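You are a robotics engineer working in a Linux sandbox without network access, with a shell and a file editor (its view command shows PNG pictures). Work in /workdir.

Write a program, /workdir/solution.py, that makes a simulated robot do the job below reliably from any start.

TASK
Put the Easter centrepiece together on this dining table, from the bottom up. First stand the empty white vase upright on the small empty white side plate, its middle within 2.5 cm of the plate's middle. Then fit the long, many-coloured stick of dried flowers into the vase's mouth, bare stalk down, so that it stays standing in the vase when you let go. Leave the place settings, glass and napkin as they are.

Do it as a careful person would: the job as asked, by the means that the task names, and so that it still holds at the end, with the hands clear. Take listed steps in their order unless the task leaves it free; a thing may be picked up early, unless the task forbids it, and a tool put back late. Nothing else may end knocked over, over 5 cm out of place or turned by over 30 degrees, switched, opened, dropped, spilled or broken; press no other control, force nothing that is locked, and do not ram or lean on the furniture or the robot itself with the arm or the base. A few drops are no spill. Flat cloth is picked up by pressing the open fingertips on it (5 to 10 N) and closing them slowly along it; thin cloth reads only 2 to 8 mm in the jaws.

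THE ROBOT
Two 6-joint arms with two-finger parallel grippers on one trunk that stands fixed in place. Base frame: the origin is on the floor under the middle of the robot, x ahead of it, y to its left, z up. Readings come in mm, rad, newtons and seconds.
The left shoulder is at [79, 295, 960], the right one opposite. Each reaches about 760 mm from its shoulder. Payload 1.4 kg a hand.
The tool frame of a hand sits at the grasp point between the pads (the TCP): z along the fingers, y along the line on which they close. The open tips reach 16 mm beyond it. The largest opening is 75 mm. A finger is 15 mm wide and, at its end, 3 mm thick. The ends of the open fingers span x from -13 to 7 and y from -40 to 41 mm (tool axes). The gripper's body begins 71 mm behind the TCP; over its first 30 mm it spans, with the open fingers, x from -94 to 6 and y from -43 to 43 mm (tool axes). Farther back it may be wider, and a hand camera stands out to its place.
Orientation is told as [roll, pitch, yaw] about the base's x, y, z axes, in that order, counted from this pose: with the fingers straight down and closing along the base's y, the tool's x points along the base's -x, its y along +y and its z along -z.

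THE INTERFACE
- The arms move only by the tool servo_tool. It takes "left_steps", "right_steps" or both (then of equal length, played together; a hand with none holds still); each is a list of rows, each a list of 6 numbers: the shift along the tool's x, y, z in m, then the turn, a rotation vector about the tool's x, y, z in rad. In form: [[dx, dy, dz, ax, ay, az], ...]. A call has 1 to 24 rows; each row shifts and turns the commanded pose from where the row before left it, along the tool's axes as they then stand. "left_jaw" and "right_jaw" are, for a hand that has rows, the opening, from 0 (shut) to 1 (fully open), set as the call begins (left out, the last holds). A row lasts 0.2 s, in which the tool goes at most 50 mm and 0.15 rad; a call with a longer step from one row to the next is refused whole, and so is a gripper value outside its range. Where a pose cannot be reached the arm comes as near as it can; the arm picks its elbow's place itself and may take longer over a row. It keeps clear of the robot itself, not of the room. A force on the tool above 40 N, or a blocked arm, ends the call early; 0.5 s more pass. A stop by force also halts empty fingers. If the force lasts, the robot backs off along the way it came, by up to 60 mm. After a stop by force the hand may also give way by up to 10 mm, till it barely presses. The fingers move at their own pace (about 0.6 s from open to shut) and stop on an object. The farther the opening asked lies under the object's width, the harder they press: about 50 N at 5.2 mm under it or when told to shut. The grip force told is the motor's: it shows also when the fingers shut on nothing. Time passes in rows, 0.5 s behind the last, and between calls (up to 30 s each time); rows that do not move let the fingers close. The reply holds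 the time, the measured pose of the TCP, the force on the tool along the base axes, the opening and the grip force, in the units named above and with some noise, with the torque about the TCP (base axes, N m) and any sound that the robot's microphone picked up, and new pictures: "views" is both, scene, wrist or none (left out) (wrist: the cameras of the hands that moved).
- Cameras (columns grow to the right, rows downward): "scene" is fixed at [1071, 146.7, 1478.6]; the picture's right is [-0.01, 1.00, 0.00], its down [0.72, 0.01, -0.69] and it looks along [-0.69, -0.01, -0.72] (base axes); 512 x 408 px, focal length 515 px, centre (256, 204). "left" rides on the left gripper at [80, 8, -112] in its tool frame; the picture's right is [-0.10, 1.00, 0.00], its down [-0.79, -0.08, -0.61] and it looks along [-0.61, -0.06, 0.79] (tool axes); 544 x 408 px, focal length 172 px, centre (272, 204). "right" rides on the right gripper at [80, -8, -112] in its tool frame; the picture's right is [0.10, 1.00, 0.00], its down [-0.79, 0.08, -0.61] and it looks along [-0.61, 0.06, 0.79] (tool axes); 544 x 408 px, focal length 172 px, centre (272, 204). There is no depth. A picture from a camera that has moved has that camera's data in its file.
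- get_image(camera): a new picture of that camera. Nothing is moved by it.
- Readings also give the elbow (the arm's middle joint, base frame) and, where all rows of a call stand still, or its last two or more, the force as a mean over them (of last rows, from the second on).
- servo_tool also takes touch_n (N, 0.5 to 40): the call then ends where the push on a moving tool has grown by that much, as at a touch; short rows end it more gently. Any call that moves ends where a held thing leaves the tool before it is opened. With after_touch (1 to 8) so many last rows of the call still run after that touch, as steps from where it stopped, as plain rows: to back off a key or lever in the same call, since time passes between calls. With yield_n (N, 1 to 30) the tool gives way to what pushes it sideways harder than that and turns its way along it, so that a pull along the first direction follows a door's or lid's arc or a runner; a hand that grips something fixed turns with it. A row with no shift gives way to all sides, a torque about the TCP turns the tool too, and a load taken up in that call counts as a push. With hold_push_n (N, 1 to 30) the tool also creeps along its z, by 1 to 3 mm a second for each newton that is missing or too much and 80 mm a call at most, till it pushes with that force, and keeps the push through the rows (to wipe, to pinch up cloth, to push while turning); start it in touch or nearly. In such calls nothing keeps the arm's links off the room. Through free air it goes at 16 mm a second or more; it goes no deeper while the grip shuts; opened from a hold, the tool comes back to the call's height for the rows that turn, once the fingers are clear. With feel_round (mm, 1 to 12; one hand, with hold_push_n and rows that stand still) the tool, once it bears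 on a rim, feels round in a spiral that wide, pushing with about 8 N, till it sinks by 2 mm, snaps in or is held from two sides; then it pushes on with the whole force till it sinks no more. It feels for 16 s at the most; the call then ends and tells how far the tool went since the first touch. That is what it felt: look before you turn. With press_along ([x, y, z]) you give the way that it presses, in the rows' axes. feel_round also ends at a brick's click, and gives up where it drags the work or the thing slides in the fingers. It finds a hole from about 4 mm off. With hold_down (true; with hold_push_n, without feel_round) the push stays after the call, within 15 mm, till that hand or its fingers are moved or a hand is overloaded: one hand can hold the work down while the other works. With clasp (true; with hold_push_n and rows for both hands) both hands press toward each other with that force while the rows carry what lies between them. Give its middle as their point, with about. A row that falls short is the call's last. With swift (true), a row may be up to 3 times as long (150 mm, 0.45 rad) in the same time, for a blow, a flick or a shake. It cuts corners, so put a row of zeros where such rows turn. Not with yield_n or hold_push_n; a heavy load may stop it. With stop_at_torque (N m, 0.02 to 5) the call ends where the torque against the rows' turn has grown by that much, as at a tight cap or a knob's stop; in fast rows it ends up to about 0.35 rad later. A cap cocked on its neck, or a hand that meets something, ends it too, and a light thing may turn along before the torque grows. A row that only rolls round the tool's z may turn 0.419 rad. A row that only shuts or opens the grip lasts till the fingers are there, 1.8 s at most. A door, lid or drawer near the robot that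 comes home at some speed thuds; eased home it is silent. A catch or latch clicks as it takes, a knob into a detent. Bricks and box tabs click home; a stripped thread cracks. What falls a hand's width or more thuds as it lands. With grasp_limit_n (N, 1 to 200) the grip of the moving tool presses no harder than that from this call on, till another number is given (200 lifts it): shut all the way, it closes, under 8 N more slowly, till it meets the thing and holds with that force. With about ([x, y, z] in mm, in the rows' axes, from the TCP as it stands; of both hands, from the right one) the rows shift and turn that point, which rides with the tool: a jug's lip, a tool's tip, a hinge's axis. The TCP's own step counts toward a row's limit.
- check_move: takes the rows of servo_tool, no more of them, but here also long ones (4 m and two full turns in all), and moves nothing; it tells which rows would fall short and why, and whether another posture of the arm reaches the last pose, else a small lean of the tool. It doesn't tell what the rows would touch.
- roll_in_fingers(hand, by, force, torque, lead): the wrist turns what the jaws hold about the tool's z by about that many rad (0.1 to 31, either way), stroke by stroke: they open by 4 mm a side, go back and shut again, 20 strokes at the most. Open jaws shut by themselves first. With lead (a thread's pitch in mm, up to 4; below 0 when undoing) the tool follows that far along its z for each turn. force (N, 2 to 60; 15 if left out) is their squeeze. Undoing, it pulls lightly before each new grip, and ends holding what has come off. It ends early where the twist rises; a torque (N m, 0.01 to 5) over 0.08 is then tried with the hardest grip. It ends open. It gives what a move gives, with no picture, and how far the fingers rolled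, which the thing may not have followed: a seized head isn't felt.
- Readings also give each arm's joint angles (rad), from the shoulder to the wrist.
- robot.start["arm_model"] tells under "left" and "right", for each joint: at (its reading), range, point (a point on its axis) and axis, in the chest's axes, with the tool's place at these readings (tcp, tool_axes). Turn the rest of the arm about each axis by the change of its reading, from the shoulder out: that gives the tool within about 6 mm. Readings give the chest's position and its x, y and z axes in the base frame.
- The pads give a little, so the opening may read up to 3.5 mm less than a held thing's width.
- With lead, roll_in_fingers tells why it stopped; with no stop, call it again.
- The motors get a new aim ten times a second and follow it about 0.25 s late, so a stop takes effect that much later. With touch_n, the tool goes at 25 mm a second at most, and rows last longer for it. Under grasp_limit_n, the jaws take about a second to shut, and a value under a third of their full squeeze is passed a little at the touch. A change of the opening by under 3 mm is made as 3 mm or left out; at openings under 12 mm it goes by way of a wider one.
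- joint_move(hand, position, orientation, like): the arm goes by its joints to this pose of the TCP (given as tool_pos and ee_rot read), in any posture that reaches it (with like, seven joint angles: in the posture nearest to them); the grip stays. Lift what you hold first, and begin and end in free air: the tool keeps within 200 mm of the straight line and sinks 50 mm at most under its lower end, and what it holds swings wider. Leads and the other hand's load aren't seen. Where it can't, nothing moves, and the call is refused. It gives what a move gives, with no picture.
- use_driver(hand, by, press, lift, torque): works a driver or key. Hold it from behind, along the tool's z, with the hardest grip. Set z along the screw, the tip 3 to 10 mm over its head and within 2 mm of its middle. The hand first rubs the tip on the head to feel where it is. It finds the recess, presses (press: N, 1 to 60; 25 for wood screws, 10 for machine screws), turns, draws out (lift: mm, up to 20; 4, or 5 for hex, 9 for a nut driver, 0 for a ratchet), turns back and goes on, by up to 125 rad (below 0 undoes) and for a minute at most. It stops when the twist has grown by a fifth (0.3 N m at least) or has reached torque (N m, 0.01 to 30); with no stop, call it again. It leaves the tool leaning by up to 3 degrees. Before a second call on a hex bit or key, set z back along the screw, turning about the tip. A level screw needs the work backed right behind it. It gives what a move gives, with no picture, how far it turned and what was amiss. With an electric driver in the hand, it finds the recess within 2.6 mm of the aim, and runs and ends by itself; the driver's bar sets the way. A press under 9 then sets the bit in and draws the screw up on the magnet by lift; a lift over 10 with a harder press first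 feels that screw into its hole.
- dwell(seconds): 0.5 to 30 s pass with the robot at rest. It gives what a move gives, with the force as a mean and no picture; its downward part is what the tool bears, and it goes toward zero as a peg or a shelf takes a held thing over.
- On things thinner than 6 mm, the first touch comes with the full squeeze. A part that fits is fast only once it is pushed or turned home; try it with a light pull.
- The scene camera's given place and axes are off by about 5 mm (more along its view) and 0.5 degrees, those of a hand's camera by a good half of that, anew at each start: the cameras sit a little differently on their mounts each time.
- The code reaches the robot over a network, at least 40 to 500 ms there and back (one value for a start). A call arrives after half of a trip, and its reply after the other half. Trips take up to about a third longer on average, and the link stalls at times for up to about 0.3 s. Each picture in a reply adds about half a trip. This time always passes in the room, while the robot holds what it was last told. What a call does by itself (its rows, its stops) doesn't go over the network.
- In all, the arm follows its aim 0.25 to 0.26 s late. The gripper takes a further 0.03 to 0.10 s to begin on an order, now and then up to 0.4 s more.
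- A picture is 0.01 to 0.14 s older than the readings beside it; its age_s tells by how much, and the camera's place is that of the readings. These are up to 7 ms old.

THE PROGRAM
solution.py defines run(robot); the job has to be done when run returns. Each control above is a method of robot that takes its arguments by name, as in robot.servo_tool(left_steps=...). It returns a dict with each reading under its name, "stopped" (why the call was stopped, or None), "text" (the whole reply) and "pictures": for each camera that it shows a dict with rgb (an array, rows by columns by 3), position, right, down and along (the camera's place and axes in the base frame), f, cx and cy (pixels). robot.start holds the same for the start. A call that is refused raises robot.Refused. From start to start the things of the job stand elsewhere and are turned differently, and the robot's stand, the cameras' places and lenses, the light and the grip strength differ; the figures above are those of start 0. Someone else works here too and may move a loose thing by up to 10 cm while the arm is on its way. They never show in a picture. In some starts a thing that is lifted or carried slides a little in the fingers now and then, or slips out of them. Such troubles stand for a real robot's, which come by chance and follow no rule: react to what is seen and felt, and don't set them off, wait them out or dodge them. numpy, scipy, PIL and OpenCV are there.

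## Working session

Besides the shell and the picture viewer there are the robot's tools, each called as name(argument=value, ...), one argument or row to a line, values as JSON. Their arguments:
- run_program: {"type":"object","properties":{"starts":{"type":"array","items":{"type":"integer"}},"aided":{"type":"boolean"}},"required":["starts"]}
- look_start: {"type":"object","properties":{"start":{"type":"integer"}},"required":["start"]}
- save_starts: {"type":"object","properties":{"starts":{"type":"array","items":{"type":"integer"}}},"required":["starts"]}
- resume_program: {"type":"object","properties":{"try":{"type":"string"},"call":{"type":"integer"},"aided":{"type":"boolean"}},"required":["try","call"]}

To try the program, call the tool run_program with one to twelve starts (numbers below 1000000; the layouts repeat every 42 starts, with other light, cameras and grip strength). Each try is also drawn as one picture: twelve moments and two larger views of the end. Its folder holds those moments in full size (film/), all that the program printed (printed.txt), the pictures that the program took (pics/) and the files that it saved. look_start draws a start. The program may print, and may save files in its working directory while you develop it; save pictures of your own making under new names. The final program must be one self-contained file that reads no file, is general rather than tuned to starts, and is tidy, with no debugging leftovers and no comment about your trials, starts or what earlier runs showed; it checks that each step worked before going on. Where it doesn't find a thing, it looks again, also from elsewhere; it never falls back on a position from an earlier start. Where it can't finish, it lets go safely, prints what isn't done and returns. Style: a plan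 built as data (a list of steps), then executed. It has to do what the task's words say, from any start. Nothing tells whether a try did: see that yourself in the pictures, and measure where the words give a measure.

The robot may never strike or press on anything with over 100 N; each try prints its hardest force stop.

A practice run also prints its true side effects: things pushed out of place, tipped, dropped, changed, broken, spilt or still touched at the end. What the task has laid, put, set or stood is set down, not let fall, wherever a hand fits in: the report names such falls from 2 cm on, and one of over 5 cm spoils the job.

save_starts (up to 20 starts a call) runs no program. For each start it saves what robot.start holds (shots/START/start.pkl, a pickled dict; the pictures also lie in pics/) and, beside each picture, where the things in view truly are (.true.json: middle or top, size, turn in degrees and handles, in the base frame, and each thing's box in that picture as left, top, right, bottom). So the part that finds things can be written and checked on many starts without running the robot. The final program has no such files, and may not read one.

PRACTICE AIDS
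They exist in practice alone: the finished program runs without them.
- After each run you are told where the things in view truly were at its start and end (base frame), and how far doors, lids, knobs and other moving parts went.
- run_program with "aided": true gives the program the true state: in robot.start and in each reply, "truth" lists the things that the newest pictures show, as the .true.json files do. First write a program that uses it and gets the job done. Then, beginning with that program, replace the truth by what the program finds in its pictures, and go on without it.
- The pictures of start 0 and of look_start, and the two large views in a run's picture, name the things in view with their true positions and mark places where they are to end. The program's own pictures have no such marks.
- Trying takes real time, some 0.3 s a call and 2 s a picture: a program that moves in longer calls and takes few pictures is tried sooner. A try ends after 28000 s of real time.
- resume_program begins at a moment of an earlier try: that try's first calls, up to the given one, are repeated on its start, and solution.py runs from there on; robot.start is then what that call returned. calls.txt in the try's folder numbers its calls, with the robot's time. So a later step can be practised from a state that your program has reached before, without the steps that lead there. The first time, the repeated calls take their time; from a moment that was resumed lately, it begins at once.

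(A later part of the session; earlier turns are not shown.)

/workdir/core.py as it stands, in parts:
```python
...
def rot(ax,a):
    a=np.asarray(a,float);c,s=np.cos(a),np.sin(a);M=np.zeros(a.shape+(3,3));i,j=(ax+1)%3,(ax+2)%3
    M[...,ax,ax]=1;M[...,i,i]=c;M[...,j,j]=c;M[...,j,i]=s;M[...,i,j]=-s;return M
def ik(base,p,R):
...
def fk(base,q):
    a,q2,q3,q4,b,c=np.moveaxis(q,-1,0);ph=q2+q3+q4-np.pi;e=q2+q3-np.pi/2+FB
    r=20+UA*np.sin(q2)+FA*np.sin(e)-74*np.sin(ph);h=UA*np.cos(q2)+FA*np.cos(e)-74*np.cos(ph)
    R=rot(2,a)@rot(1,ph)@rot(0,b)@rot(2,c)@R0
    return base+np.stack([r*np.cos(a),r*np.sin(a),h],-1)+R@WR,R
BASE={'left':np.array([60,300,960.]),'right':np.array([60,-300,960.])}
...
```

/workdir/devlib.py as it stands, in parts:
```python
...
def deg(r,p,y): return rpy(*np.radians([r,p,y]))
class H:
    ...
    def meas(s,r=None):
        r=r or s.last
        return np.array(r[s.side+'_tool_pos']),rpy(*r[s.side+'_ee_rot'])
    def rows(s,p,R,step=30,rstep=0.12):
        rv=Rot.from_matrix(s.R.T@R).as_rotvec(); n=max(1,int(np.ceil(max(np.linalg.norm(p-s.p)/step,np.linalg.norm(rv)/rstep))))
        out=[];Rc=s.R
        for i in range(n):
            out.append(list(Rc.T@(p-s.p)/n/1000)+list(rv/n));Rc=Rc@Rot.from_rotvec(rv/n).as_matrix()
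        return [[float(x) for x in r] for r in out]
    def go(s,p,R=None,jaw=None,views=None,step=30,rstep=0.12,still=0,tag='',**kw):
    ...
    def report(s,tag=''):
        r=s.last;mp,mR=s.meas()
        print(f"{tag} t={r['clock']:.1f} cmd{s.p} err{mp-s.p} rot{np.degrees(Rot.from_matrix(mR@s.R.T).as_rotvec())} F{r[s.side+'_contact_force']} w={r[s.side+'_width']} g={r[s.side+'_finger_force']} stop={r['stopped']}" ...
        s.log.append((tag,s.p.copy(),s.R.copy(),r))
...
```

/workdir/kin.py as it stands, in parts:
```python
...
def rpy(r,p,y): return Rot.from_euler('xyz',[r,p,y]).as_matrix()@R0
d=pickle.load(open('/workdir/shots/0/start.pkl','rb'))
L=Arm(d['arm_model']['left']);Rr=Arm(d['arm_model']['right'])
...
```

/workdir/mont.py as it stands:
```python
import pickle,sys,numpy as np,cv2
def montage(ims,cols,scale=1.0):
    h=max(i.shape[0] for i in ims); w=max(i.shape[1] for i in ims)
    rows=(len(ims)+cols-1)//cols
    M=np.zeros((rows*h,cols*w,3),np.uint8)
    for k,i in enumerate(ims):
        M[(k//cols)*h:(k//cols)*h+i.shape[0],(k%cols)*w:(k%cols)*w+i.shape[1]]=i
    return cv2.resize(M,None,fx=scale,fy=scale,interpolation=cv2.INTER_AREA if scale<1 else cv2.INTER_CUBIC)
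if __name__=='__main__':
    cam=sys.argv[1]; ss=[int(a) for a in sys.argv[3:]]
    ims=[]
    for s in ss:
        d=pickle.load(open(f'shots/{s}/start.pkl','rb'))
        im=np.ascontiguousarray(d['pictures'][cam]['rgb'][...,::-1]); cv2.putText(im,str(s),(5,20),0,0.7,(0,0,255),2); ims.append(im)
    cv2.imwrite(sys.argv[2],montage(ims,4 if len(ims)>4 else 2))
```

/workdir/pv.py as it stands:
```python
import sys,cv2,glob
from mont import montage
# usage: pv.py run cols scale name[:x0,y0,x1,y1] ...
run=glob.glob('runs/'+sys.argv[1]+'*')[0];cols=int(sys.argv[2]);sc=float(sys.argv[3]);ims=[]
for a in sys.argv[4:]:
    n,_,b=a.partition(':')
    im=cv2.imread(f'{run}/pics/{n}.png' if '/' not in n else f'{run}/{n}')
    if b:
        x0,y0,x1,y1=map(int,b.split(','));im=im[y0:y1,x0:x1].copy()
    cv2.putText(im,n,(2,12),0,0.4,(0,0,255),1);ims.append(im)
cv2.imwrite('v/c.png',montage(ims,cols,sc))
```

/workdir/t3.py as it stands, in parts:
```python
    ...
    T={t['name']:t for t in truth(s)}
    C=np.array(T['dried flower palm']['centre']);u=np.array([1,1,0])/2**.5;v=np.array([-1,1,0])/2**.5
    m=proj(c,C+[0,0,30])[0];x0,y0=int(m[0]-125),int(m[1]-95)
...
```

```bash
cd /workdir; cat > solution.py <<'E'
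import sys; sys.path.insert(0,'/workdir')
from devlib import *
from core import *
def T(h,n):
    return [t for t in h.last['truth'] if t['name']==n and 'centre' in t][0]
def jq(h):
    q=ik(BASE[h.side],h.p,h.R)[0];m=ik(BASE[h.side],*h.meas())[0];print('    q',np.round(m,2).tolist(),'dq',np.round(np.degrees(m-q),2).tolist())
def settle(h,p,R,n=3,tag='',**kw):
    for i in range(n):
        mp,mR=h.meas()
        if np.linalg.norm(mp-p)<2.5 and np.linalg.norm(Rot.from_matrix(mR@R.T).as_rotvec())<0.015:break
        h.go(h.p+p-mp,R@mR.T@h.R,step=10,tag=tag+' fix',**kw);print('    off',h.meas()[0]-p)
def jmove(h,p,R,tag='',lift=0,**kw):
    q0=ik(BASE[h.side],h.p,h.R)[0];q1=ik(BASE[h.side],p,R)[0];t=np.linspace(0,1,25)[1:,None]
    P,RR=fk(BASE[h.side],q0+(q1-q0)*t+np.sin(np.pi*t)*lift*np.array([0,-1,-0.3,0,0,0]));rows=[]
    for a,b in zip(P,RR): rows+=h.rows(a,b,45,.14);h.p,h.R=a,b
    while rows:
        h.last=h.robot.servo_tool(left_steps=rows[:24],**(kw if len(rows)<=24 else {}));rows=rows[24:]
    h.report(tag)
def run(robot):
    L=H(robot,'left');R=H(robot,'right')
    R.go([250,-330,1000],deg(0,-10,0))
    L.go([560,320,1000],deg(0,-45,-3),jaw=0.5,tag='pre1')
    L.go([660,321,910],deg(0,-45,-3),views='wrist',tag='pre3')
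    L.go([672,321,858],step=10,tag='in');settle(L,np.array([672,321,862.]),L.R);jq(L)
    L.go(L.p,jaw=0,still=5,tag='grip')
    L.go(L.p+[0,0,110],step=10,tag='lift');jq(L)
    L.go(L.p,tag='still');L.go(L.p+[0,0,-3],tag='dn3');L.go(L.p+[0,0,-10],tag='dn10');jq(L);L.go(L.p+[0,0,-20],tag='dn20',views='both');jq(L);print(T(L,'vase'))
    L.go(L.p+[-60,-120,30],deg(0,-52,-35),step=15,tag='carry');jq(L)
    Rp=deg(0,-45,-65);pp=np.array([453,-28,869.])+49*Rp[:,1]
    L.go(pp+[0,0,75],deg(0,-52,-65),step=15,tag='over');jq(L)
    settle(L,pp+[0,0,30],Rp,tag='hover');jq(L)
    L.go(L.p,views='both');print(T(L,'vase'))
    for i in range(7):
        L.go(L.p+[0,0,-10],step=5,tag='down');print('     ',L.meas()[0]-pp)
    L.go(L.p,Rp,views='both',tag='level');print(T(L,'vase'))
    L.go(L.p,jaw=0.4,still=4,tag='open')
    L.go(L.p+[0,0,70],step=15,views='both',tag='up');print(T(L,'vase'))
    V=np.array(T(L,'vase')['centre'])
    u=np.array([1,1,0])/2**.5;C=np.array([394,47,775.]);s=-110
    G=rot(1,np.radians(20));S=np.c_[u,np.cross(-UP,u),-UP];Rg=S@G;pg=C+s*u+[0,0,3]
    L.go(L.p+[0,0,60],tag='up2')
    jmove(L,pg+[0,0,140],Rg,'above',lift=0.15,views='both',left_jaw=0.8)
    L.go(pg+[0,0,50],views='both',tag='near');L.go(pg,step=10,tag='at');settle(L,pg,Rg)
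    L.go(L.p,jaw=0,still=6,views='both',tag='grip')
    L.go(L.p+[0,0,50],step=10,views='both',tag='lift');print(T(L,'dried flower palm'))
    L.go(L.p+[0,0,110],step=20,tag='lift2')
    def pose(lean,off,z,az=np.radians(239),sp=np.radians(255)):
        S=rot(2,az)@rot(1,np.radians(90+lean))@rot(0,sp);tip=np.r_[V[:2],z]+np.array([np.cos(az),np.sin(az),0])*off
        return tip-S[:,0]*(179-s),S@G
    print([ik(BASE['left'],*pose(*a)) for a in ((10,0,930),(18,-20,830),(29,-38,775))])
    jmove(L,*pose(10,0,930),'upright',lift=0.2,views='both');settle(L,*pose(10,0,930));L.go(L.p,views='both');print(T(L,'dried flower palm'))
    def rel(a,b,**k):
        pa,Ra=pose(*a);pb,Rb=pose(*b);L.go(L.p+pb-pa,Rb@Ra.T@L.R,step=12,views='both',**k);print(T(L,'dried flower palm'),T(L,'vase'))
    rel((10,0,930),(18,-20,830));rel((18,-20,830),(29,-38,775))
    L.go(L.p,jaw=1,still=5,views='both',tag='open');print(T(L,'dried flower palm'),T(L,'vase'))
    L.go(L.p-90*L.R[:,2],step=15,still=5,views='both',tag='away');print(T(L,'dried flower palm'),T(L,'vase'))
    pickle.dump(L.log,open('log.pkl','wb'))
E
python3 - <<'E'
from core import *
np.set_printoptions(precision=2,suppress=True,linewidth=170)
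G=rot(1,np.radians(20));V=np.array([453,-28]);s=-110
def pose(lean,off,z,az=np.radians(239),sp=np.radians(255)):
    S=rot(2,az)@rot(1,np.radians(90+lean))@rot(0,sp);tip=np.r_[V[:2],z]+np.array([np.cos(az),np.sin(az),0])*off
    return tip-S[:,0]*(179-s),S@G
for a in ((10,0,930),(18,-20,830),(29,-38,775)): print(pose(*a)[0],pose(*a)[1][:,2],ik(BASE['left'],*pose(*a)))
u=np.array([1,1,0])/2**.5;C=np.array([394,47,775.]);S=np.c_[u,np.cross(-UP,u),-UP]
for h in (0,50,140,160): print(ik(BASE['left'],C+s*u+[0,0,h],S@G))
E
```

```text
[ 427.15  -71.02 1214.61] [ 0.93 -0.21 -0.29] (array([-1.  ,  0.43,  0.82,  0.73,  0.73,  0.1 ]), np.float64(0.21263087784521587))
[ 417.3   -87.41 1104.86] [ 0.95 -0.18 -0.25] (array([-1.06,  0.33,  1.46,  0.16,  0.84, -0.02]), np.float64(0.6946363305380384))
[ 400.41 -115.53 1027.77] [ 0.97 -0.14 -0.18] (array([-1.16,  0.48,  1.63, -0.21,  0.98, -0.22]), np.float64(0.552578901657939))
(array([-1.13,  0.94,  1.4 ,  0.93,  0.33, -1.2 ]), np.float64(0.607962285437901))
(array([-1.13,  0.84,  1.36,  1.07,  0.33, -1.2 ]), np.float64(0.4705223257891955))
(array([-1.13,  0.75,  1.16,  1.36,  0.33, -1.2 ]), np.float64(0.17595224631532114))
(array([-1.13,  0.74,  1.09,  1.44,  0.33, -1.2 ]), np.float64(0.10046749951276546))
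```

run_program(
  starts=[0],
  aided=true,
)

```text
start 0: the program ran to its end; ended at 87 s after 44 calls; force stops 0; side effects: easter palm broken; picture: runs/006_start0/film.png
truly, at the start (base frame, mm): vase middle [671.0, 272.0, 820.0], turned 140.0 degrees; side plate middle [453.0, -28.0, 768.0], turned 135.0 degrees; dried flower palm middle [394.0, 47.0, 775.0], turned -135.0 degrees; tall glass middle [317.0, 111.0, 828.0], turned 135.0 degrees; folded daffodil napkin middle [338.0, 80.0, 837.0], turned -133.0 degrees; boiled egg half middle [360.0, 344.0, 777.0], turned 39.0 degrees; soup plate middle [346.0, 357.0, 784.0], turned 126.0 degrees; soup spoon middle [171.0, 258.0, 766.0], turned -42.0 degrees; glass charger plate middle [346.0, 361.0, 770.0], turned -154.0 degrees; sausage slice middle [351.0, 388.0, 773.0], turned 135.0 degrees; fork middle [455.0, 534.0, 766.0], turned -48.0 degrees; fork middle [647.0, -226.0, 766.0], turned 137.0 degrees
truly, at the end (base frame, mm): vase middle [455.0, -29.0, 824.0], turned 71.0 degrees; side plate middle [453.0, -28.0, 768.0], turned 135.0 degrees; dried flower palm middle [424.0, -81.0, 922.0], turned -132.0 degrees; folded daffodil napkin middle [338.0, 80.0, 837.0], turned -133.0 degrees; tall glass middle [317.0, 111.0, 828.0], turned 135.0 degrees; fork middle [647.0, -226.0, 766.0], turned 137.0 degrees
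=67.1 cmd[317.8 -25.1 926.2] err[-0.1  2.  -7.3] rot[ 1.   0.3 -0.1] F[1.8, -3.7, -2.6] w=10.5 g=50.3 stop=None
[(array([-1. ,  0.4,  0.8,  0.7,  0.7,  0.1]), np.float64(0.20070614140132192)), (array([-1.1,  0.3,  1.5,  0.2,  0.8, -0. ]), np.float64(0.6973723856714314)), (array([-1.2,  0.5,  1.6, -0.2,  1. , -0.2]), np.float64(0.5555498596482836))]
upright t=72.7 cmd[ 429.2  -72.  1214.6] err[-3.  -0.4  0.1] rot[ 0.6  0.2 -0.5] F[-5.1, 7.7, -7.8] w=10.5 g=50.1 stop=None
 fix t=74.0 cmd[ 432.1  -71.6 1214.5] err[-3.7 -0.9  1.2] rot[ 0.4  0.2 -0.5] F[-0.2, 0.5, 0.5] w=10.5 g=49.7 stop=None
    off [-0.8 -0.5  1.1]
 t=75.0 cmd[ 432.1  -71.6 1214.5] err[-3.7 -0.9  1.2] rot[ 0.4  0.2 -0.5] F[-0.3, -0.1, 0.4] w=10.5 g=50.5 stop=None
{'name': 'dried flower palm', 'centre': [440.0, -58.0, 1107.0], 'size': [358.0, 32.0, 31.0], 'yaw': -125.0, 'tilt': 93, 'foot_top_z': [928.0, 1286.0]}
 t=78.2 cmd[ 422.3  -88.  1104.8] err[-0.2  0.2 -2.1] rot[ 0.4  0.5 -0.2] F[1.3, -0.6, 1.9] w=10.5 g=49.9 stop=None
{'name': 'dried flower palm', 'centre': [445.0, -57.0, 997.0], 'size': [358.0, 32.0, 31.0], 'yaw': -123.0, 'tilt': 95, 'foot_top_z': [823.0, 1172.0]} {'name': 'vase', 'centre': [455.0, -29.0, 824.0], 'size': [104.0, 104.0, 120.0], 'yaw': 71.0, 'tilt': 0, 'foot_top_z': [764.0, 884.0]}
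 t=80.7 cmd[ 405.4 -116.1 1027.7] err[-2.2 -3.8  7.5] rot[-2.1  0.1 -1.1] F[0.8, -4.8, 1.7] w=10.5 g=50.0 stop=None
{'name': 'dried flower palm', 'centre': [436.0, -79.0, 937.0], 'size': [358.0, 32.0, 31.0], 'yaw': -127.0, 'tilt': 99, 'foot_top_z': [772.0, 1103.0]} {'name': 'vase', 'centre': [455.0, -29.0, 824.0], 'size': [104.0, 104.0, 120.0], 'yaw': 71.0, 'tilt': 0, 'foot_top_z': [764.0, 884.0]}
open t=83.4 cmd[ 405.4 -116.1 1027.7] err[-2.2 -1.1  6.9] rot[-1.5 -0.1 -0.3] F[-0.3, 2.7, -0.3] w=74.9 g=0.0 stop=None
{'name': 'dried flower palm', 'centre': [424.0, -81.0, 922.0], 'size': [358.0, 32.0, 31.0], 'yaw': -132.0, 'tilt': 98, 'foot_top_z': [761.0, 1083.0]} {'name': 'vase', 'centre': [455.0, -29.0, 824.0], 'size': [104.0, 104.0, 120.0], 'yaw': 71.0, 'tilt': 0, 'foot_top_z': [764.0, 884.0]}
away t=87.0 cmd[ 317.6 -103.6 1043.3] err[ 0.4 -3.6 -2.1] rot[ 0.2  0.2 -0. ] F[1.5, -3.5, -0.4] w=74.9 g=0.0 stop=None
{'name': 'dried flower palm', 'centre': [424.0, -81.0, 922.0], 'size': [358.0, 32.0, 31.0], 'yaw': -132.0, 'tilt': 98, 'foot_top_z': [761.0, 1083.0]} {'name': 'vase', 'centre': [455.0, -29.0, 824.0], 'size': [104.0, 104.0, 120.0], 'yaw': 71.0, 'tilt': 0, 'foot_top_z': [764.0, 884.0]}
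```

```bash
cd /workdir; head -52 runs/006_start0/printed.txt | sed 's/stop=None//; s/.size.: \[[^]]*\], //' | cut -c1-150 | tail -n +3; python3 -c "
import cv2;im=cv2.imread('runs/006_start0/film.png');print(im.shape)"
```

```text
pre3 t=7.2 cmd[660. 321. 910.] err[-3.7 -0.3  2.1] rot[-0.1  0.2  0.2] F[-13.3, 0.2, -1.7] w=37.8 g=0.0 
in t=9.4 cmd[672. 321. 858.] err[-0.2  0.7  8.6] rot[-0.1 -0.3  0.2] F[0.0, -0.6, 1.6] w=37.8 g=0.1 
 fix t=10.4 cmd[672.2 320.3 853.4] err[0.2 1.3 8.6] rot[-0.2 -0.3  0.3] F[-1.1, -0.2, 1.7] w=37.8 g=0.1 
    off [0.4 0.6 0. ]
    q [0.05, 0.91, 1.13, 0.31, -0.07, -0.07] dq [0.14, -0.79, -0.35, 0.78, -0.0, 0.28]
grip t=12.6 cmd[672.2 320.3 853.4] err[ 0.1 -1.4  8.8] rot[-0.5 -0.3 -0.3] F[-4.0, 0.2, 1.6] w=11.3 g=50.1 
lift t=15.6 cmd[672.2 320.3 963.4] err[-12.5   2.1 -25.2] rot[0.4 4.4 0.2] F[-14.1, -0.7, -7.6] w=10.9 g=50.4 
    q [0.05, 0.91, 0.79, 0.74, -0.06, -0.08] dq [0.09, 0.64, 2.3, 1.5, 0.52, -0.31]
still t=16.7 cmd[672.2 320.3 963.4] err[-13.    1.8 -25. ] rot[0.4 4.6 0.2] F[-8.6, 0.3, -6.4] w=10.9 g=49.5 
dn3 t=17.7 cmd[672.2 320.3 960.4] err[-12.9   1.7 -22. ] rot[0.4 4.6 0.2] F[2.5, -0.7, -2.1] w=10.9 g=50.4 
dn10 t=18.7 cmd[672.2 320.3 950.4] err[-14.7   0.9 -27.4] rot[0.3 5.3 0.1] F[3.8, 0.1, -2.7] w=10.9 g=50.1 
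    q [0.05, 0.91, 0.85, 0.7, -0.06, -0.08] dq [-0.02, 1.28, 1.21, 2.81, 0.55, -0.28]
dn20 t=19.8 cmd[672.2 320.3 930.4] err[-14.5   1.4 -28.5] rot[0.3 5.3 0.1] F[8.3, 1.0, -2.0] w=10.9 g=50.4 
    q [0.05, 0.91, 0.93, 0.62, -0.06, -0.08] dq [0.03, 1.67, 0.74, 2.89, 0.51, -0.32]
{'name': 'vase', 'centre': [646.0, 278.0, 858.0], 'yaw': 133.0, 'tilt': 5, 'foot_top_z': [791.0, 924.0]}
carry t=22.9 cmd[612.2 200.3 960.4] err[-10.6   8.5 -35.3] rot[1.9 5.5 1.2] F[4.9, -0.3, -5.0] w=10.9 g=49.7 
    q [-0.08, 0.62, 1.39, 0.4, -0.38, -0.35] dq [0.28, 2.41, 0.91, 2.42, 1.66, -0.36]
over t=27.0 cmd[497.4  -7.3 944. ] err[ -8.9  13.  -26.7] rot[3.7 3.3 1.1] F[-8.3, 3.8, -6.4] w=10.9 g=50.4 
    q [-0.49, 0.53, 1.56, 0.34, -0.46, -0.44] dq [0.2, 1.02, 1.77, 2.14, 1.85, -0.6]
hover fix t=28.4 cmd[506.3 -20.3 925.7] err[ -9.5  10.9 -21.8] rot[3.  2.8 0.6] F[-5.8, 4.1, -5.2] w=10.9 g=50.2 
    off [-0.6 -2.1  4.9]
hover fix t=29.4 cmd[506.9 -18.2 920.8] err[ -9.2   9.8 -17.8] rot[2.5 2.3 0.3] F[-1.4, 0.4, -3.2] w=10.9 g=50.3 
    off [ 0.3 -1.1  4. ]
hover fix t=30.4 cmd[506.6 -17.1 916.8] err[ -8.5  10.5 -18.5] rot[2.7 2.3 0.5] F[-1.3, 0.9, -1.2] w=10.9 g=49.9 
    off [ 0.7  0.7 -0.7]
    q [-0.52, 0.62, 1.47, 0.37, -0.42, -0.46] dq [0.14, 0.38, 1.73, 1.47, 1.15, -0.58]
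 t=31.4 cmd[506.6 -17.1 916.8] err[ -8.8  10.  -18.2] rot[2.7 2.3 0.4] F[-1.1, 1.6, -2.5] w=10.9 g=50.1 
{'name': 'vase', 'centre': [456.0, -19.0, 853.0], 'yaw': 71.0, 'tilt': 1, 'foot_top_z': [792.0, 915.0]}
down t=33.0 cmd[506.6 -17.1 906.8] err[ -8.2   9.7 -15.4] rot[2.7 2.3 0.4] F[-3.5, 2.9, -3.2] w=10.9 g=50.4 
      [ 1.  -0.1 22.4]
down t=34.2 cmd[506.6 -17.1 896.8] err[ -9.1   9.5 -13.9] rot[2.8 2.4 0.4] F[1.7, 0.0, -0.9] w=10.9 g=50.1 
      [ 0.1 -0.3 13.9]
down t=35.4 cmd[506.6 -17.1 886.8] err[ -7.7   8.5 -11.5] rot[2.5 2.  0.4] F[1.5, -0.5, -0.8] w=10.9 g=49.7 
      [ 1.5 -1.3  6.3]
down t=36.6 cmd[506.6 -17.1 876.8] err[-6.7  6.3 -3.6] rot[1.8 1.4 0.2] F[0.0, 0.3, 1.1] w=10.9 g=50.1 
      [ 2.5 -3.5  4.2]
down t=37.8 cmd[506.6 -17.1 866.8] err[-7.5  2.2  4.5] rot[ 0.7  1.3 -0.3] F[0.3, 0.6, 3.4] w=10.9 g=50.1 
      [ 1.7 -7.6  2.3]
down t=39.0 cmd[506.6 -17.1 856.8] err[-7.6  1.6 13.8] rot[ 0.4  1.3 -0.4] F[-2.6, 2.1, 6.1] w=10.9 g=50.0 
      [ 1.6 -8.2  1.6]
down t=40.2 cmd[506.6 -17.1 846.8] err[-7.4  1.3 22.5] rot[-0.6  1.4 -0.5] F[-0.2, 1.0, 11.2] w=10.9 g=50.2 
      [ 1.8 -8.5  0.3]
level t=41.2 cmd[506.6 -17.1 846.8] err[-5.5 -0.8 22.8] rot[-2.1  0.4 -0.7] F[-8.1, 6.1, 6.6] w=10.9 g=50.1 
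{'name': 'vase', 'centre': [459.0, -31.0, 828.0], 'yaw': 71.0, 'tilt': 2, 'foot_top_z': [765.0, 891.0]}
open t=44.5 cmd[506.6 -17.1 846.8] err[-9.3  2.2 21.6] rot[-1.9  1.5 -0.7] F[0.7, -0.2, 0.3] w=30.0 g=0.0 
up t=46.3 cmd[506.6 -17.1 916.8] err[ -1.4   1.  -10.5] rot[0.1 0.9 0.2] F[1.3, 0.8, -2.6] w=30.0 g=0.0 
{'name': 'vase', 'centre': [455.0, -29.0, 824.0], 'yaw': 71.0, 'tilt': 0, 'foot_top_z': [764.0, 884.0]}
up2 t=47.8 cmd[506.6 -17.1 976.8] err[-0.5  0.8 -9.9] rot[0.1 0.9 0.1] F[-0.7, 0.6, -2.6] w=30.0 g=0.1 
above t=53.4 cmd[316.2 -30.8 918. ] err[-0.3 -1.1  5.6] rot[-1.7 -0.1  0.5] F[0.8, -1.2, 1.8] w=60.1 g=0.1 
near t=55.1 cmd[316.2 -30.8 828. ] err[-1.  -1.6  6.3] rot[-0.9 -0.1  0.5] F[0.0, 0.6, 1.5] w=60.1 g=0.1 
(1000, 1280, 3)
```

View /workdir/runs/006_start0/film.png

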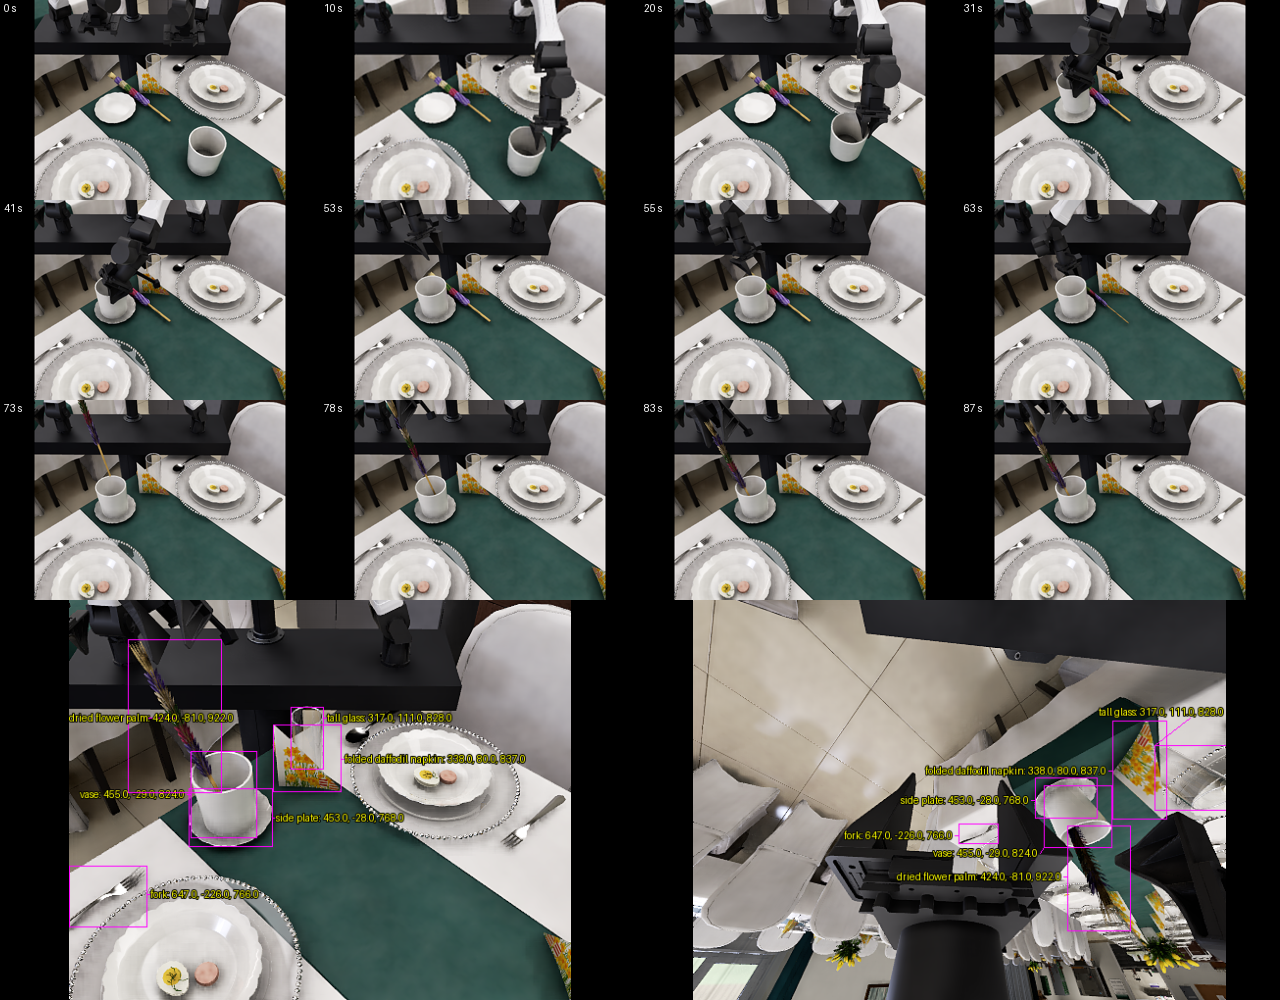

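```bash
cd /workdir; sed -n 53,60p runs/006_start0/printed.txt | cut -c1-150; sed -n 30,37p runs/006_start0/calls.txt; cat > solution.py <<'E'
import sys; sys.path.insert(0,'/workdir')
from devlib import *
from core import *
def T(h,n):
    return [(t['centre'],t['size'],t['yaw'],t['tilt'],t['foot_top_z']) for t in h.last['truth'] if t['name']==n and 'centre' in t]
def run(robot):
    L=H(robot,'left')
    for f in (4,6,8,10,13,16,20,25,30):
        L.go(L.p,jaw=0,still=8,grasp_limit_n=f,views='both',tag=f'grip {f}');print(T(L,'dried flower palm'))
        if f<14:
            L.go(L.p+[0,0,40],step=10,views='both',tag='lift');print(T(L,'dried flower palm'))
            L.go(L.p-[0,0,40],step=10,tag='down')
        L.go(L.p,jaw=0.7,still=3)
    print(L.last['text'][-400:])
E
```

```text
at t=57.2 cmd[316.2 -30.8 778. ] err[-1.2 -2.8  5.5] rot[-0.8  0.   0.5] F[-1.5, 0.2, 1.1] w=60.1 g=0.0 stop=None
 fix t=58.2 cmd[317.4 -28.  772.5] err[-1.3 -4.5  8.8] rot[-1.2 -0.1  0.4] F[-1.1, -1.4, 2.1] w=60.1 g=0.1 stop=None
    off [-0.1 -1.7  3.3]
 fix t=59.2 cmd[317.6 -26.2 769.2] err[-1.6 -5.7 11.8] rot[-1.3 -0.4  0.1] F[-3.8, 5.4, 4.4] w=60.1 g=0.1 stop=None
    off [-0.2 -1.1  3. ]
 fix t=60.3 cmd[317.8 -25.1 766.2] err[-1.4 -7.3 14.8] rot[-1.6 -0.9 -0.2] F[-2.0, 0.7, 5.6] w=60.1 g=0.0 stop=None
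    off [ 0.2 -1.6  3. ]
grip t=62.7 cmd[317.8 -25.1 766.2] err[ 1.1 -8.3 14.5] rot[-1.4 -1.5 -0.5] F[-1.5, 0.4, 4.3] w=10.5 g=50.4 stop=None
30 55.1 s servo_tool
31 57.2 s servo_tool
32 58.2 s servo_tool
33 59.2 s servo_tool
34 60.3 s servo_tool
35 62.7 s servo_tool
36 64.8 s servo_tool
37 67.1 s servo_tool
```

resume_program(
  try="006_start0",
  call=31,
  aided=true,
)

```text
start 0: the program ran to its end; ended at 135 s after 28 calls; force stops 0; side effects: easter palm broken; picture: runs/007_start0/film.png
truly, at the start (base frame, mm): vase middle [671.0, 272.0, 820.0], turned 140.0 degrees; side plate middle [453.0, -28.0, 768.0], turned 135.0 degrees; dried flower palm middle [394.0, 47.0, 775.0], turned -135.0 degrees; tall glass middle [317.0, 111.0, 828.0], turned 135.0 degrees; folded daffodil napkin middle [338.0, 80.0, 837.0], turned -133.0 degrees; boiled egg half middle [360.0, 344.0, 777.0], turned 39.0 degrees; soup plate middle [346.0, 357.0, 784.0], turned 126.0 degrees; soup spoon middle [171.0, 258.0, 766.0], turned -42.0 degrees; glass charger plate middle [346.0, 361.0, 770.0], turned -154.0 degrees; sausage slice middle [351.0, 388.0, 773.0], turned 135.0 degrees; fork middle [455.0, 534.0, 766.0], turned -48.0 degrees; fork middle [647.0, -226.0, 766.0], turned 137.0 degrees
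truly, at the end (base frame, mm): vase middle [455.0, -29.0, 824.0], turned 71.0 degrees; side plate middle [453.0, -28.0, 768.0], turned 135.0 degrees; dried flower palm middle [394.0, 46.0, 775.0], turned -136.0 degrees; folded daffodil napkin middle [338.0, 80.0, 837.0], turned -133.0 degrees; tall glass middle [317.0, 111.0, 828.0], turned 135.0 degrees; soup spoon middle [171.0, 258.0, 766.0], turned -42.0 degrees; fork middle [647.0, -226.0, 766.0], turned 137.0 degrees; boiled egg half middle [360.0, 344.0, 777.0], turned 39.0 degrees; soup plate middle [346.0, 357.0, 784.0], turned 126.0 degrees; glass charger plate middle [346.0, 361.0, 770.0], turned -154.0 degrees; sausage slice middle [351.0, 388.0, 773.0], turned 135.0 degrees; glass charger plate middle [757.0, -50.0, 770.0], turned 118.0 degrees; soup plate middle [758.0, -49.0, 784.0], turned -70.0 degrees; sausage slice middle [759.0, -22.0, 773.0], turned 135.0 degrees
6.0, 2, [787.0, 821.0])]
down t=96.2 cmd[314.8 -33.6 783.3] err[ 0.   1.4 -0.8] rot[ 0.1 -0.2 -0.3] F[-0.1, -0.5, 0.3] w=20.3 g=7.3 stop=None
 t=98.0 cmd[314.8 -33.6 783.3] err[ 0.1  1.6 -0.7] rot[ 0.2 -0.1 -0.3] F[-0.9, 0.7, 0.8] w=52.3 g=0.1 stop=None
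grip 13 t=102.4 cmd[314.8 -33.6 783.3] err[-0.6  2.2 -1.8] rot[ 0.5 -0.2 -0.4] F[-1.3, 3.5, 1.1] w=19.5 g=9.3 stop=None
[([394.0, 46.0, 776.0], [358.0, 32.0, 31.0], -136.0, 0, [760.0, 791.0])]
lift t=104.4 cmd[314.8 -33.6 823.3] err[ -0.8   4.8 -13.4] rot[ 1.8  0.5 -0.5] F[0.3, -2.3, -1.6] w=19.5 g=8.8 stop=None
[([393.0, 48.0, 804.0], [358.0, 32.0, 31.0], -136.0, 2, [787.0, 821.0])]
down t=106.3 cmd[314.8 -33.6 783.3] err[ 0.3  0.4 -0.2] rot[ 0.4 -0.2 -0.4] F[-1.0, 3.2, 1.5] w=19.5 g=9.9 stop=None
 t=108.1 cmd[314.8 -33.6 783.3] err[0.9 0.9 0.1] rot[ 0.3 -0.2 -0.2] F[-0.1, 0.4, 1.3] w=52.3 g=0.0 stop=None
grip 16 t=113.0 cmd[314.8 -33.6 783.3] err[-0.2  0.6 -1.5] rot[ 0.2 -0.3 -0.4] F[2.3, -4.1, 0.5] w=17.2 g=14.4 stop=None
[([395.0, 45.0, 776.0], [358.0, 32.0, 31.0], -136.0, 0, [760.0, 791.0])]
 t=115.2 cmd[314.8 -33.6 783.3] err[-0.4  2.8 -1.2] rot[ 0.6  0.1 -0.3] F[-0.1, 1.3, 1.1] w=52.6 g=0.0 stop=None
grip 20 t=119.9 cmd[314.8 -33.6 783.3] err[-0.2  1.7 -1.6] rot[ 0.6 -0.1 -0.4] F[-1.5, 3.7, 1.6] w=13.7 g=16.1 stop=None
[([394.0, 46.0, 776.0], [358.0, 32.0, 31.0], -136.0, 0, [760.0, 791.0])]
 t=122.0 cmd[314.8 -33.6 783.3] err[-0.1  1.8 -1.6] rot[ 0.6 -0.1 -0.4] F[-1.4, 3.8, 0.4] w=52.3 g=0.1 stop=None
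grip 25 t=126.0 cmd[314.8 -33.6 783.3] err[ 0.2  2.1 -1.3] rot[ 0.6 -0.2 -0.4] F[-1.2, 3.5, 2.0] w=10.9 g=23.8 stop=None
[([394.0, 46.0, 775.0], [358.0, 32.0, 31.0], -136.0, 2, [759.0, 792.0])]
 t=129.0 cmd[314.8 -33.6 783.3] err[ 0.2  1.9 -1.2] rot[ 0.5 -0.2 -0.4] F[0.3, -0.9, 0.6] w=52.6 g=0.0 stop=None
grip 30 t=132.8 cmd[314.8 -33.6 783.3] err[ 0.5  2.  -1. ] rot[ 0.6 -0.3 -0.3] F[-0.6, -1.0, -0.1] w=10.9 g=27.8 stop=None
[([394.0, 46.0, 775.0], [358.0, 32.0, 31.0], -136.0, 2, [759.0, 792.0])]
 t=135.1 cmd[314.8 -33.6 783.3] err[ 0.2  1.8 -1. ] rot[ 0.6 -0.3 -0.4] F[1.3, -0.2, -0.4] w=52.6 g=0.0 stop=None
0, -0.2, 0.7]
right_mean force: [1.92, 0.57, 1.23]
right_wrist_torque: [-0.05, 0.02, -0.06]
right_width: 74.9
right_finger_force: 0.0
right_joint angles: [-0.15, -0.284, 0.0, 1.974, 1.288, 1.552, -0.145]
right_elbow: [6.0, -292.1, 1212.9]
left joints allow a turn about the tool's z of: [0.698, -3.316]
chest position: [0.1, 0.1, 960.0]
chest axes: [[1.0, 0.0, 0.0], [0.0, 1.0, 0.0], [0.0, 0.0, 1.0]]
```

```bash
cd /workdir; head -22 runs/007_start0/printed.txt | sed 's/stop=None//; s/cmd\[[^]]*\]//; s/\[358.0, 32.0, 31.0\], //' | cut -c1-130; ls runs/007_start0/pics | grep left.png | tr '\n' ' '; ls runs/006_start0/pics | grep left.png | tr '\n' ' '
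```

```text
grip 4 t=61.8  err[ 0.8  1.3 -1.8] rot[ 0.3 -0.  -0.4] F[-0.5, 0.5, 0.7] w=26.1 g=5.1 
[([394.0, 47.0, 776.0], -135.0, 0, [760.0, 791.0])]
lift t=63.7  err[ -1.2   5.  -13.9] rot[ 1.7  0.6 -0.5] F[-1.3, 1.2, -2.1] w=26.1 g=4.5 
[([392.0, 50.0, 803.0], -135.0, 2, [786.0, 821.0])]
down t=65.6  err[ 0.9  0.6 -0.4] rot[ 0.1 -0.  -0.4] F[-0.6, 0.4, 2.1] w=26.1 g=4.0 
 t=67.5  err[ 0.   1.4 -1.7] rot[ 0.2 -0.1 -0.5] F[0.2, -0.4, 1.5] w=52.3 g=0.1 
grip 6 t=72.2  err[ 0.1  1.4 -1.8] rot[ 0.3 -0.2 -0.5] F[-0.7, 2.5, 2.0] w=20.3 g=7.0 
[([394.0, 47.0, 776.0], -135.0, 0, [760.0, 791.0])]
lift t=74.1  err[ -1.3   4.9 -13.4] rot[ 1.6  0.4 -0.5] F[1.4, 0.6, -2.5] w=20.3 g=6.4 
[([392.0, 50.0, 804.0], -135.0, 2, [786.0, 822.0])]
down t=76.1  err[ 0.4  1.1 -0.4] rot[ 0.3 -0.2 -0.4] F[0.8, -1.2, -0.1] w=20.3 g=6.2 
 t=77.9  err[ 0.5  1.4 -0.5] rot[ 0.3 -0.2 -0.4] F[-0.2, 0.3, 0.9] w=52.3 g=0.0 
grip 8 t=82.3  err[ 0.   2.  -1.1] rot[ 0.3 -0.2 -0.4] F[-1.3, 2.1, 1.2] w=19.9 g=6.8 
[([394.0, 47.0, 776.0], -135.0, 0, [760.0, 791.0])]
lift t=84.2  err[ -1.2   4.9 -12.8] rot[ 1.8  0.5 -0.4] F[0.9, 0.3, -2.2] w=19.9 g=6.6 
[([393.0, 50.0, 804.0], -135.0, 2, [786.0, 822.0])]
down t=86.1  err[0.8 0.5 0.6] rot[ 0.3 -0.2 -0.4] F[0.2, -1.1, 0.9] w=19.9 g=7.7 
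 t=88.0  err[ 0.7 -0.1  0.3] rot[ 0.1 -0.2 -0.4] F[-0.2, 0.1, 1.9] w=53.0 g=0.0 
grip 10 t=92.4  err[ 0.4  1.3 -1.7] rot[ 0.3 -0.2 -0.4] F[-0.4, 0.3, 0.5] w=20.3 g=7.2 
[([394.0, 45.0, 776.0], -136.0, 0, [760.0, 791.0])]
lift t=94.3  err[ -0.8   5.3 -13.3] rot[ 1.5  0.5 -0.4] F[0.8, -0.4, -2.1] w=20.3 g=6.6 
[([393.0, 49.0, 804.0], -136.0, 2, [787.0, 821.0])]
042_left.png 043_left.png 046_left.png 047_left.png 050_left.png 051_left.png 054_left.png 055_left.png 058_left.png 059_left.png 062_left.png 064_left.png 066_left.png 068_left.png 000_left.png 004_left.png 014_left.png 021_left.png 030_left.png 032_left.png 034_left.png 035_left.png 041_left.png 042_left.png 044_left.png 046_left.png 047_left.png 048_left.png 049_left.png 050_left.png 
```

```bash
cd /workdir; python3 pv.py 007 5 1.5 $(for n in 042 046 050 054 058 062 064 066 068; do echo ${n}_left:170,10,400,260; done)
```

```text
(no output)
```

View /workdir/v/c.png

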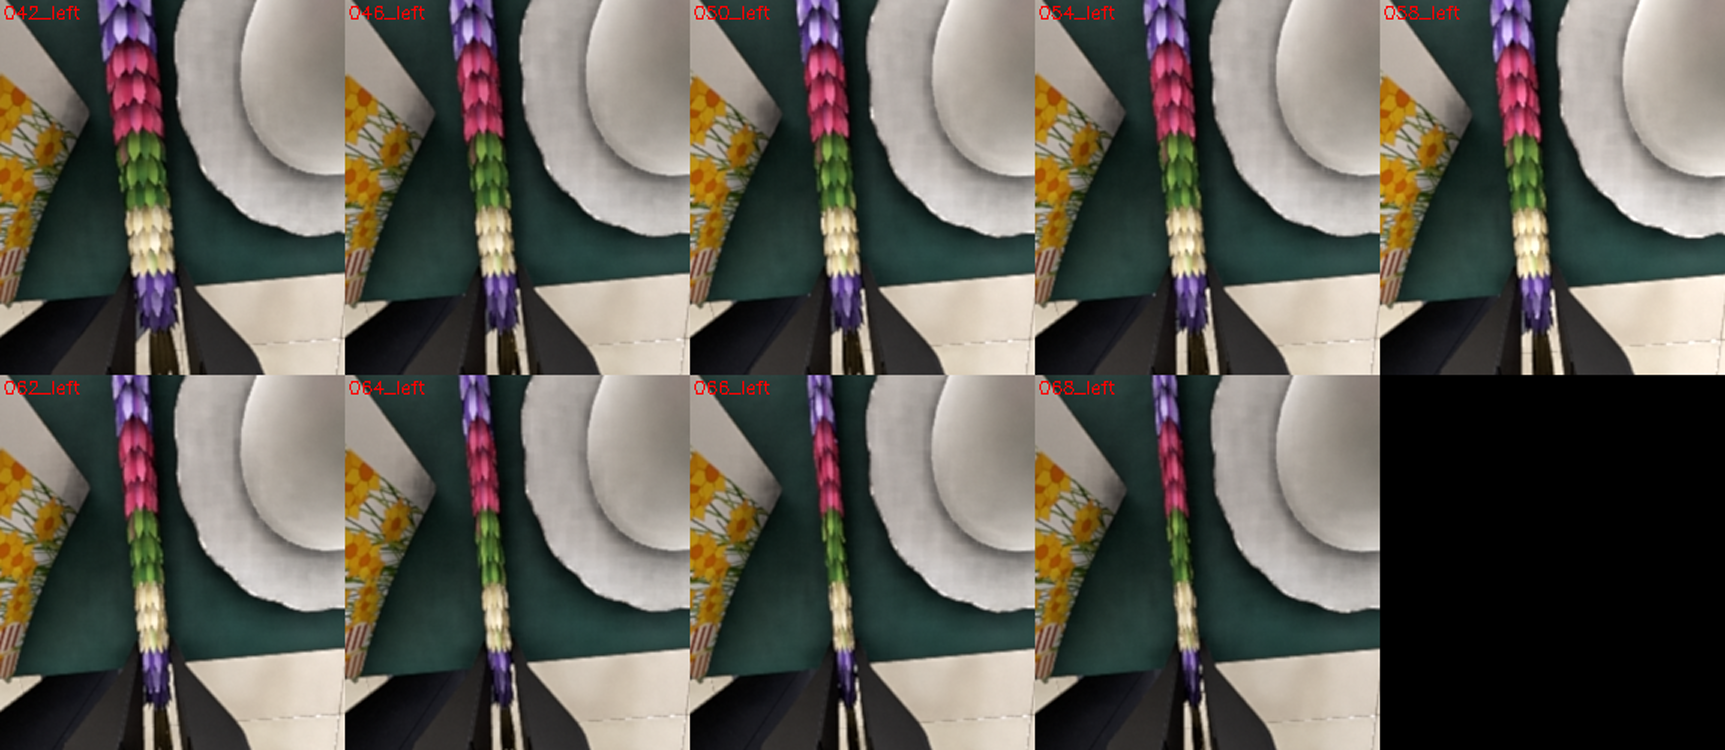

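```bash
cd /workdir; cat > solution.py <<'E'
import sys; sys.path.insert(0,'/workdir')
from devlib import *
from core import *
def T(h,n):
    return [(t['centre'],t['yaw'],t['tilt'],t['foot_top_z']) for t in h.last['truth'] if t['name']==n and 'centre' in t]
def run(robot):
    L=H(robot,'left')
    for f in (1.5,2,3,4,4,2,4.5,2,5,2):
        r=L.go(L.p,jaw=0,still=8,grasp_limit_n=f,tag=f'grip {f}')
        if f<3.5:
            L.go(L.p+[0,0,50],step=25,views='wrist',tag='lift');print(T(L,'dried flower palm'))
            L.go(L.p-[0,0,50],step=15)
        L.go(L.p,jaw=0.7,still=3)
E
```

```text
(no output)
```

resume_program(
  try="006_start0",
  call=31,
  aided=true,
)

```text
start 0: the program ran to its end; ended at 144 s after 32 calls; force stops 0; side effects: easter palm is still touched; picture: runs/008_start0/film.png
truly, at the start (base frame, mm): vase middle [671.0, 272.0, 820.0], turned 140.0 degrees; side plate middle [453.0, -28.0, 768.0], turned 135.0 degrees; dried flower palm middle [394.0, 47.0, 775.0], turned -135.0 degrees; tall glass middle [317.0, 111.0, 828.0], turned 135.0 degrees; folded daffodil napkin middle [338.0, 80.0, 837.0], turned -133.0 degrees; boiled egg half middle [360.0, 344.0, 777.0], turned 39.0 degrees; soup plate middle [346.0, 357.0, 784.0], turned 126.0 degrees; soup spoon middle [171.0, 258.0, 766.0], turned -42.0 degrees; glass charger plate middle [346.0, 361.0, 770.0], turned -154.0 degrees; sausage slice middle [351.0, 388.0, 773.0], turned 135.0 degrees; fork middle [455.0, 534.0, 766.0], turned -48.0 degrees; fork middle [647.0, -226.0, 766.0], turned 137.0 degrees
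truly, at the end (base frame, mm): vase middle [455.0, -29.0, 824.0], turned 71.0 degrees; side plate middle [453.0, -28.0, 768.0], turned 135.0 degrees; dried flower palm middle [369.0, 70.0, 774.0], turned -151.0 degrees; folded daffodil napkin middle [320.0, 103.0, 837.0], turned -128.0 degrees; tall glass middle [317.0, 111.0, 828.0], turned 135.0 degrees; soup spoon middle [171.0, 258.0, 766.0], turned -42.0 degrees; boiled egg half middle [360.0, 344.0, 777.0], turned 39.0 degrees; fork middle [647.0, -226.0, 766.0], turned 137.0 degrees; soup plate middle [346.0, 357.0, 784.0], turned 126.0 degrees; glass charger plate middle [346.0, 361.0, 770.0], turned -154.0 degrees; sausage slice middle [351.0, 388.0, 773.0], turned 135.0 degrees; glass charger plate middle [757.0, -50.0, 770.0], turned 118.0 degrees; sausage slice middle [759.0, -22.0, 773.0], turned 135.0 degrees; soup plate middle [758.0, -49.0, 784.0], turned -70.0 degrees
[-0.6, 0.4, 0.8] w=25.4 g=6.3 stop=None
 t=90.2 cmd[314.8 -33.6 783.3] err[ 1.   1.4 -1.8] rot[ 0.3 -0.2 -0.5] F[0.0, 0.5, 1.6] w=52.3 g=0.1 stop=None
grip 4 t=94.3 cmd[314.8 -33.6 783.3] err[ 1.   1.5 -1.7] rot[ 0.4 -0.2 -0.5] F[-0.9, 1.0, 1.9] w=25.4 g=5.5 stop=None
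 t=96.1 cmd[314.8 -33.6 783.3] err[ 0.8  1.5 -1.7] rot[ 0.4 -0.2 -0.5] F[-2.2, 3.1, 1.2] w=52.3 g=0.1 stop=None
grip 2 t=100.3 cmd[314.8 -33.6 783.3] err[ 0.7  1.6 -1.7] rot[ 0.4 -0.2 -0.5] F[-0.2, 0.8, 0.2] w=28.9 g=1.9 stop=None
lift t=103.5 cmd[314.8 -33.6 833.3] err[ 0.6  3.8 -8.4] rot[ 1.6  0.4 -0.4] F[-0.7, 0.2, 0.4] w=0.0 g=0.1 stop=stopped in row 2 (left hand): the held thing left the tool; the commanded pose is now the measured one
[([378.0, 57.0, 774.0], -137.0, 64, [753.0, 795.0])]
 t=105.3 cmd[314.8 -33.6 783.3] err[ 0.8  2.1 -2. ] rot[ 0.8  0.1 -0.4] F[-1.5, 2.1, 3.4] w=0.0 g=0.1 stop=None
 t=107.3 cmd[314.8 -33.6 783.3] err[-5.5  9.8 -0.9] rot[ 2.9  1.  -0.2] F[-1.7, 1.2, 3.5] w=52.3 g=0.0 stop=None
grip 4.5 t=113.1 cmd[314.8 -33.6 783.3] err[ 0.1  2.2 -2. ] rot[ 1.1 -0.4 -0.6] F[-0.7, -0.3, 1.8] w=0.0 g=38.1 stop=None
 t=115.1 cmd[314.8 -33.6 783.3] err[-5.6  8.9 -0.7] rot[ 2.9  1.  -0.5] F[-2.1, 2.0, 3.3] w=52.3 g=0.1 stop=None
grip 2 t=120.6 cmd[314.8 -33.6 783.3] err[-0.2  2.  -2.1] rot[ 1.1 -0.3 -0.7] F[-2.5, 3.5, 2.4] w=0.0 g=39.0 stop=None
lift t=121.8 cmd[314.8 -33.6 833.3] err[  0.6   5.6 -14.5] rot[ 2.5  0.3 -0.5] F[0.5, -4.9, -2.2] w=0.0 g=38.6 stop=None
[([370.0, 70.0, 774.0], -151.0, 64, [753.0, 795.0])]
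 t=123.5 cmd[314.8 -33.6 783.3] err[ 1.6  2.  -1.9] rot[ 1.2 -0.2 -0.4] F[1.1, -2.1, 1.8] w=0.0 g=38.6 stop=None
 t=125.5 cmd[314.8 -33.6 783.3] err[-6.  11.1 -0.5] rot[ 3.6  1.2 -0.5] F[-0.6, -1.8, 3.5] w=52.6 g=0.1 stop=None
grip 5 t=131.0 cmd[314.8 -33.6 783.3] err[-0.6  3.7 -2. ] rot[ 1.7 -0.2 -0.7] F[-2.2, 4.2, 1.0] w=0.0 g=38.6 stop=None
 t=133.4 cmd[314.8 -33.6 783.3] err[-3.1  7.2 -0.6] rot[ 2.6  0.3 -0.7] F[-0.6, -1.9, 0.2] w=52.3 g=0.0 stop=None
grip 2 t=139.0 cmd[314.8 -33.6 783.3] err[-1.1  3.1 -1.4] rot[ 1.6 -0.4 -0.8] F[-0.1, -1.6, 0.0] w=0.0 g=22.4 stop=None
lift t=140.2 cmd[314.8 -33.6 833.3] err[  0.    5.7 -13.6] rot[ 2.4  0.4 -0.5] F[-0.6, 2.2, -0.9] w=0.0 g=22.4 stop=None
[([370.0, 70.0, 774.0], -151.0, 64, [753.0, 795.0])]
 t=142.0 cmd[314.8 -33.6 783.3] err[ 1.3  1.8 -2.3] rot[ 1.  -0.3 -0.5] F[-1.1, 0.0, 2.0] w=0.0 g=22.2 stop=None
 t=144.0 cmd[314.8 -33.6 783.3] err[-6.6 11.5 -0.5] rot[ 3.6  1.2 -0.6] F[-2.4, 0.0, 3.9] w=52.3 g=0.0 stop=None
```

```bash
cd /workdir; grep -v '^ t=' runs/008_start0/printed.txt | sed 's/stop=None//; s/cmd\[.*F\[[^]]*\]//' | cut -c1-130
```

```text
grip 1.5 t=61.8  w=29.2 g=1.9 
lift t=63.0  w=29.2 g=0.4 
[([392.0, 47.0, 794.0], -135.0, 10, [748.0, 841.0])]
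grip 2 t=70.8  w=28.9 g=2.1 
lift t=72.0  w=28.9 g=1.7 
[([392.0, 48.0, 795.0], -135.0, 10, [748.0, 843.0])]
grip 3 t=79.6  w=26.1 g=4.2 
lift t=80.8  w=26.1 g=4.2 
[([394.0, 48.0, 814.0], -136.0, 1, [796.0, 831.0])]
grip 4 t=88.4  w=25.4 g=6.3 
grip 4 t=94.3  w=25.4 g=5.5 
grip 2 t=100.3  w=28.9 g=1.9 
lift t=103.5  w=0.0 g=0.1 stop=stopped in row 2 (left hand): the held thing left the tool; the commanded pose is now the measured 
[([378.0, 57.0, 774.0], -137.0, 64, [753.0, 795.0])]
grip 4.5 t=113.1  w=0.0 g=38.1 
grip 2 t=120.6  w=0.0 g=39.0 
lift t=121.8  w=0.0 g=38.6 
[([370.0, 70.0, 774.0], -151.0, 64, [753.0, 795.0])]
grip 5 t=131.0  w=0.0 g=38.6 
grip 2 t=139.0  w=0.0 g=22.4 
lift t=140.2  w=0.0 g=22.4 
[([370.0, 70.0, 774.0], -151.0, 64, [753.0, 795.0])]
```

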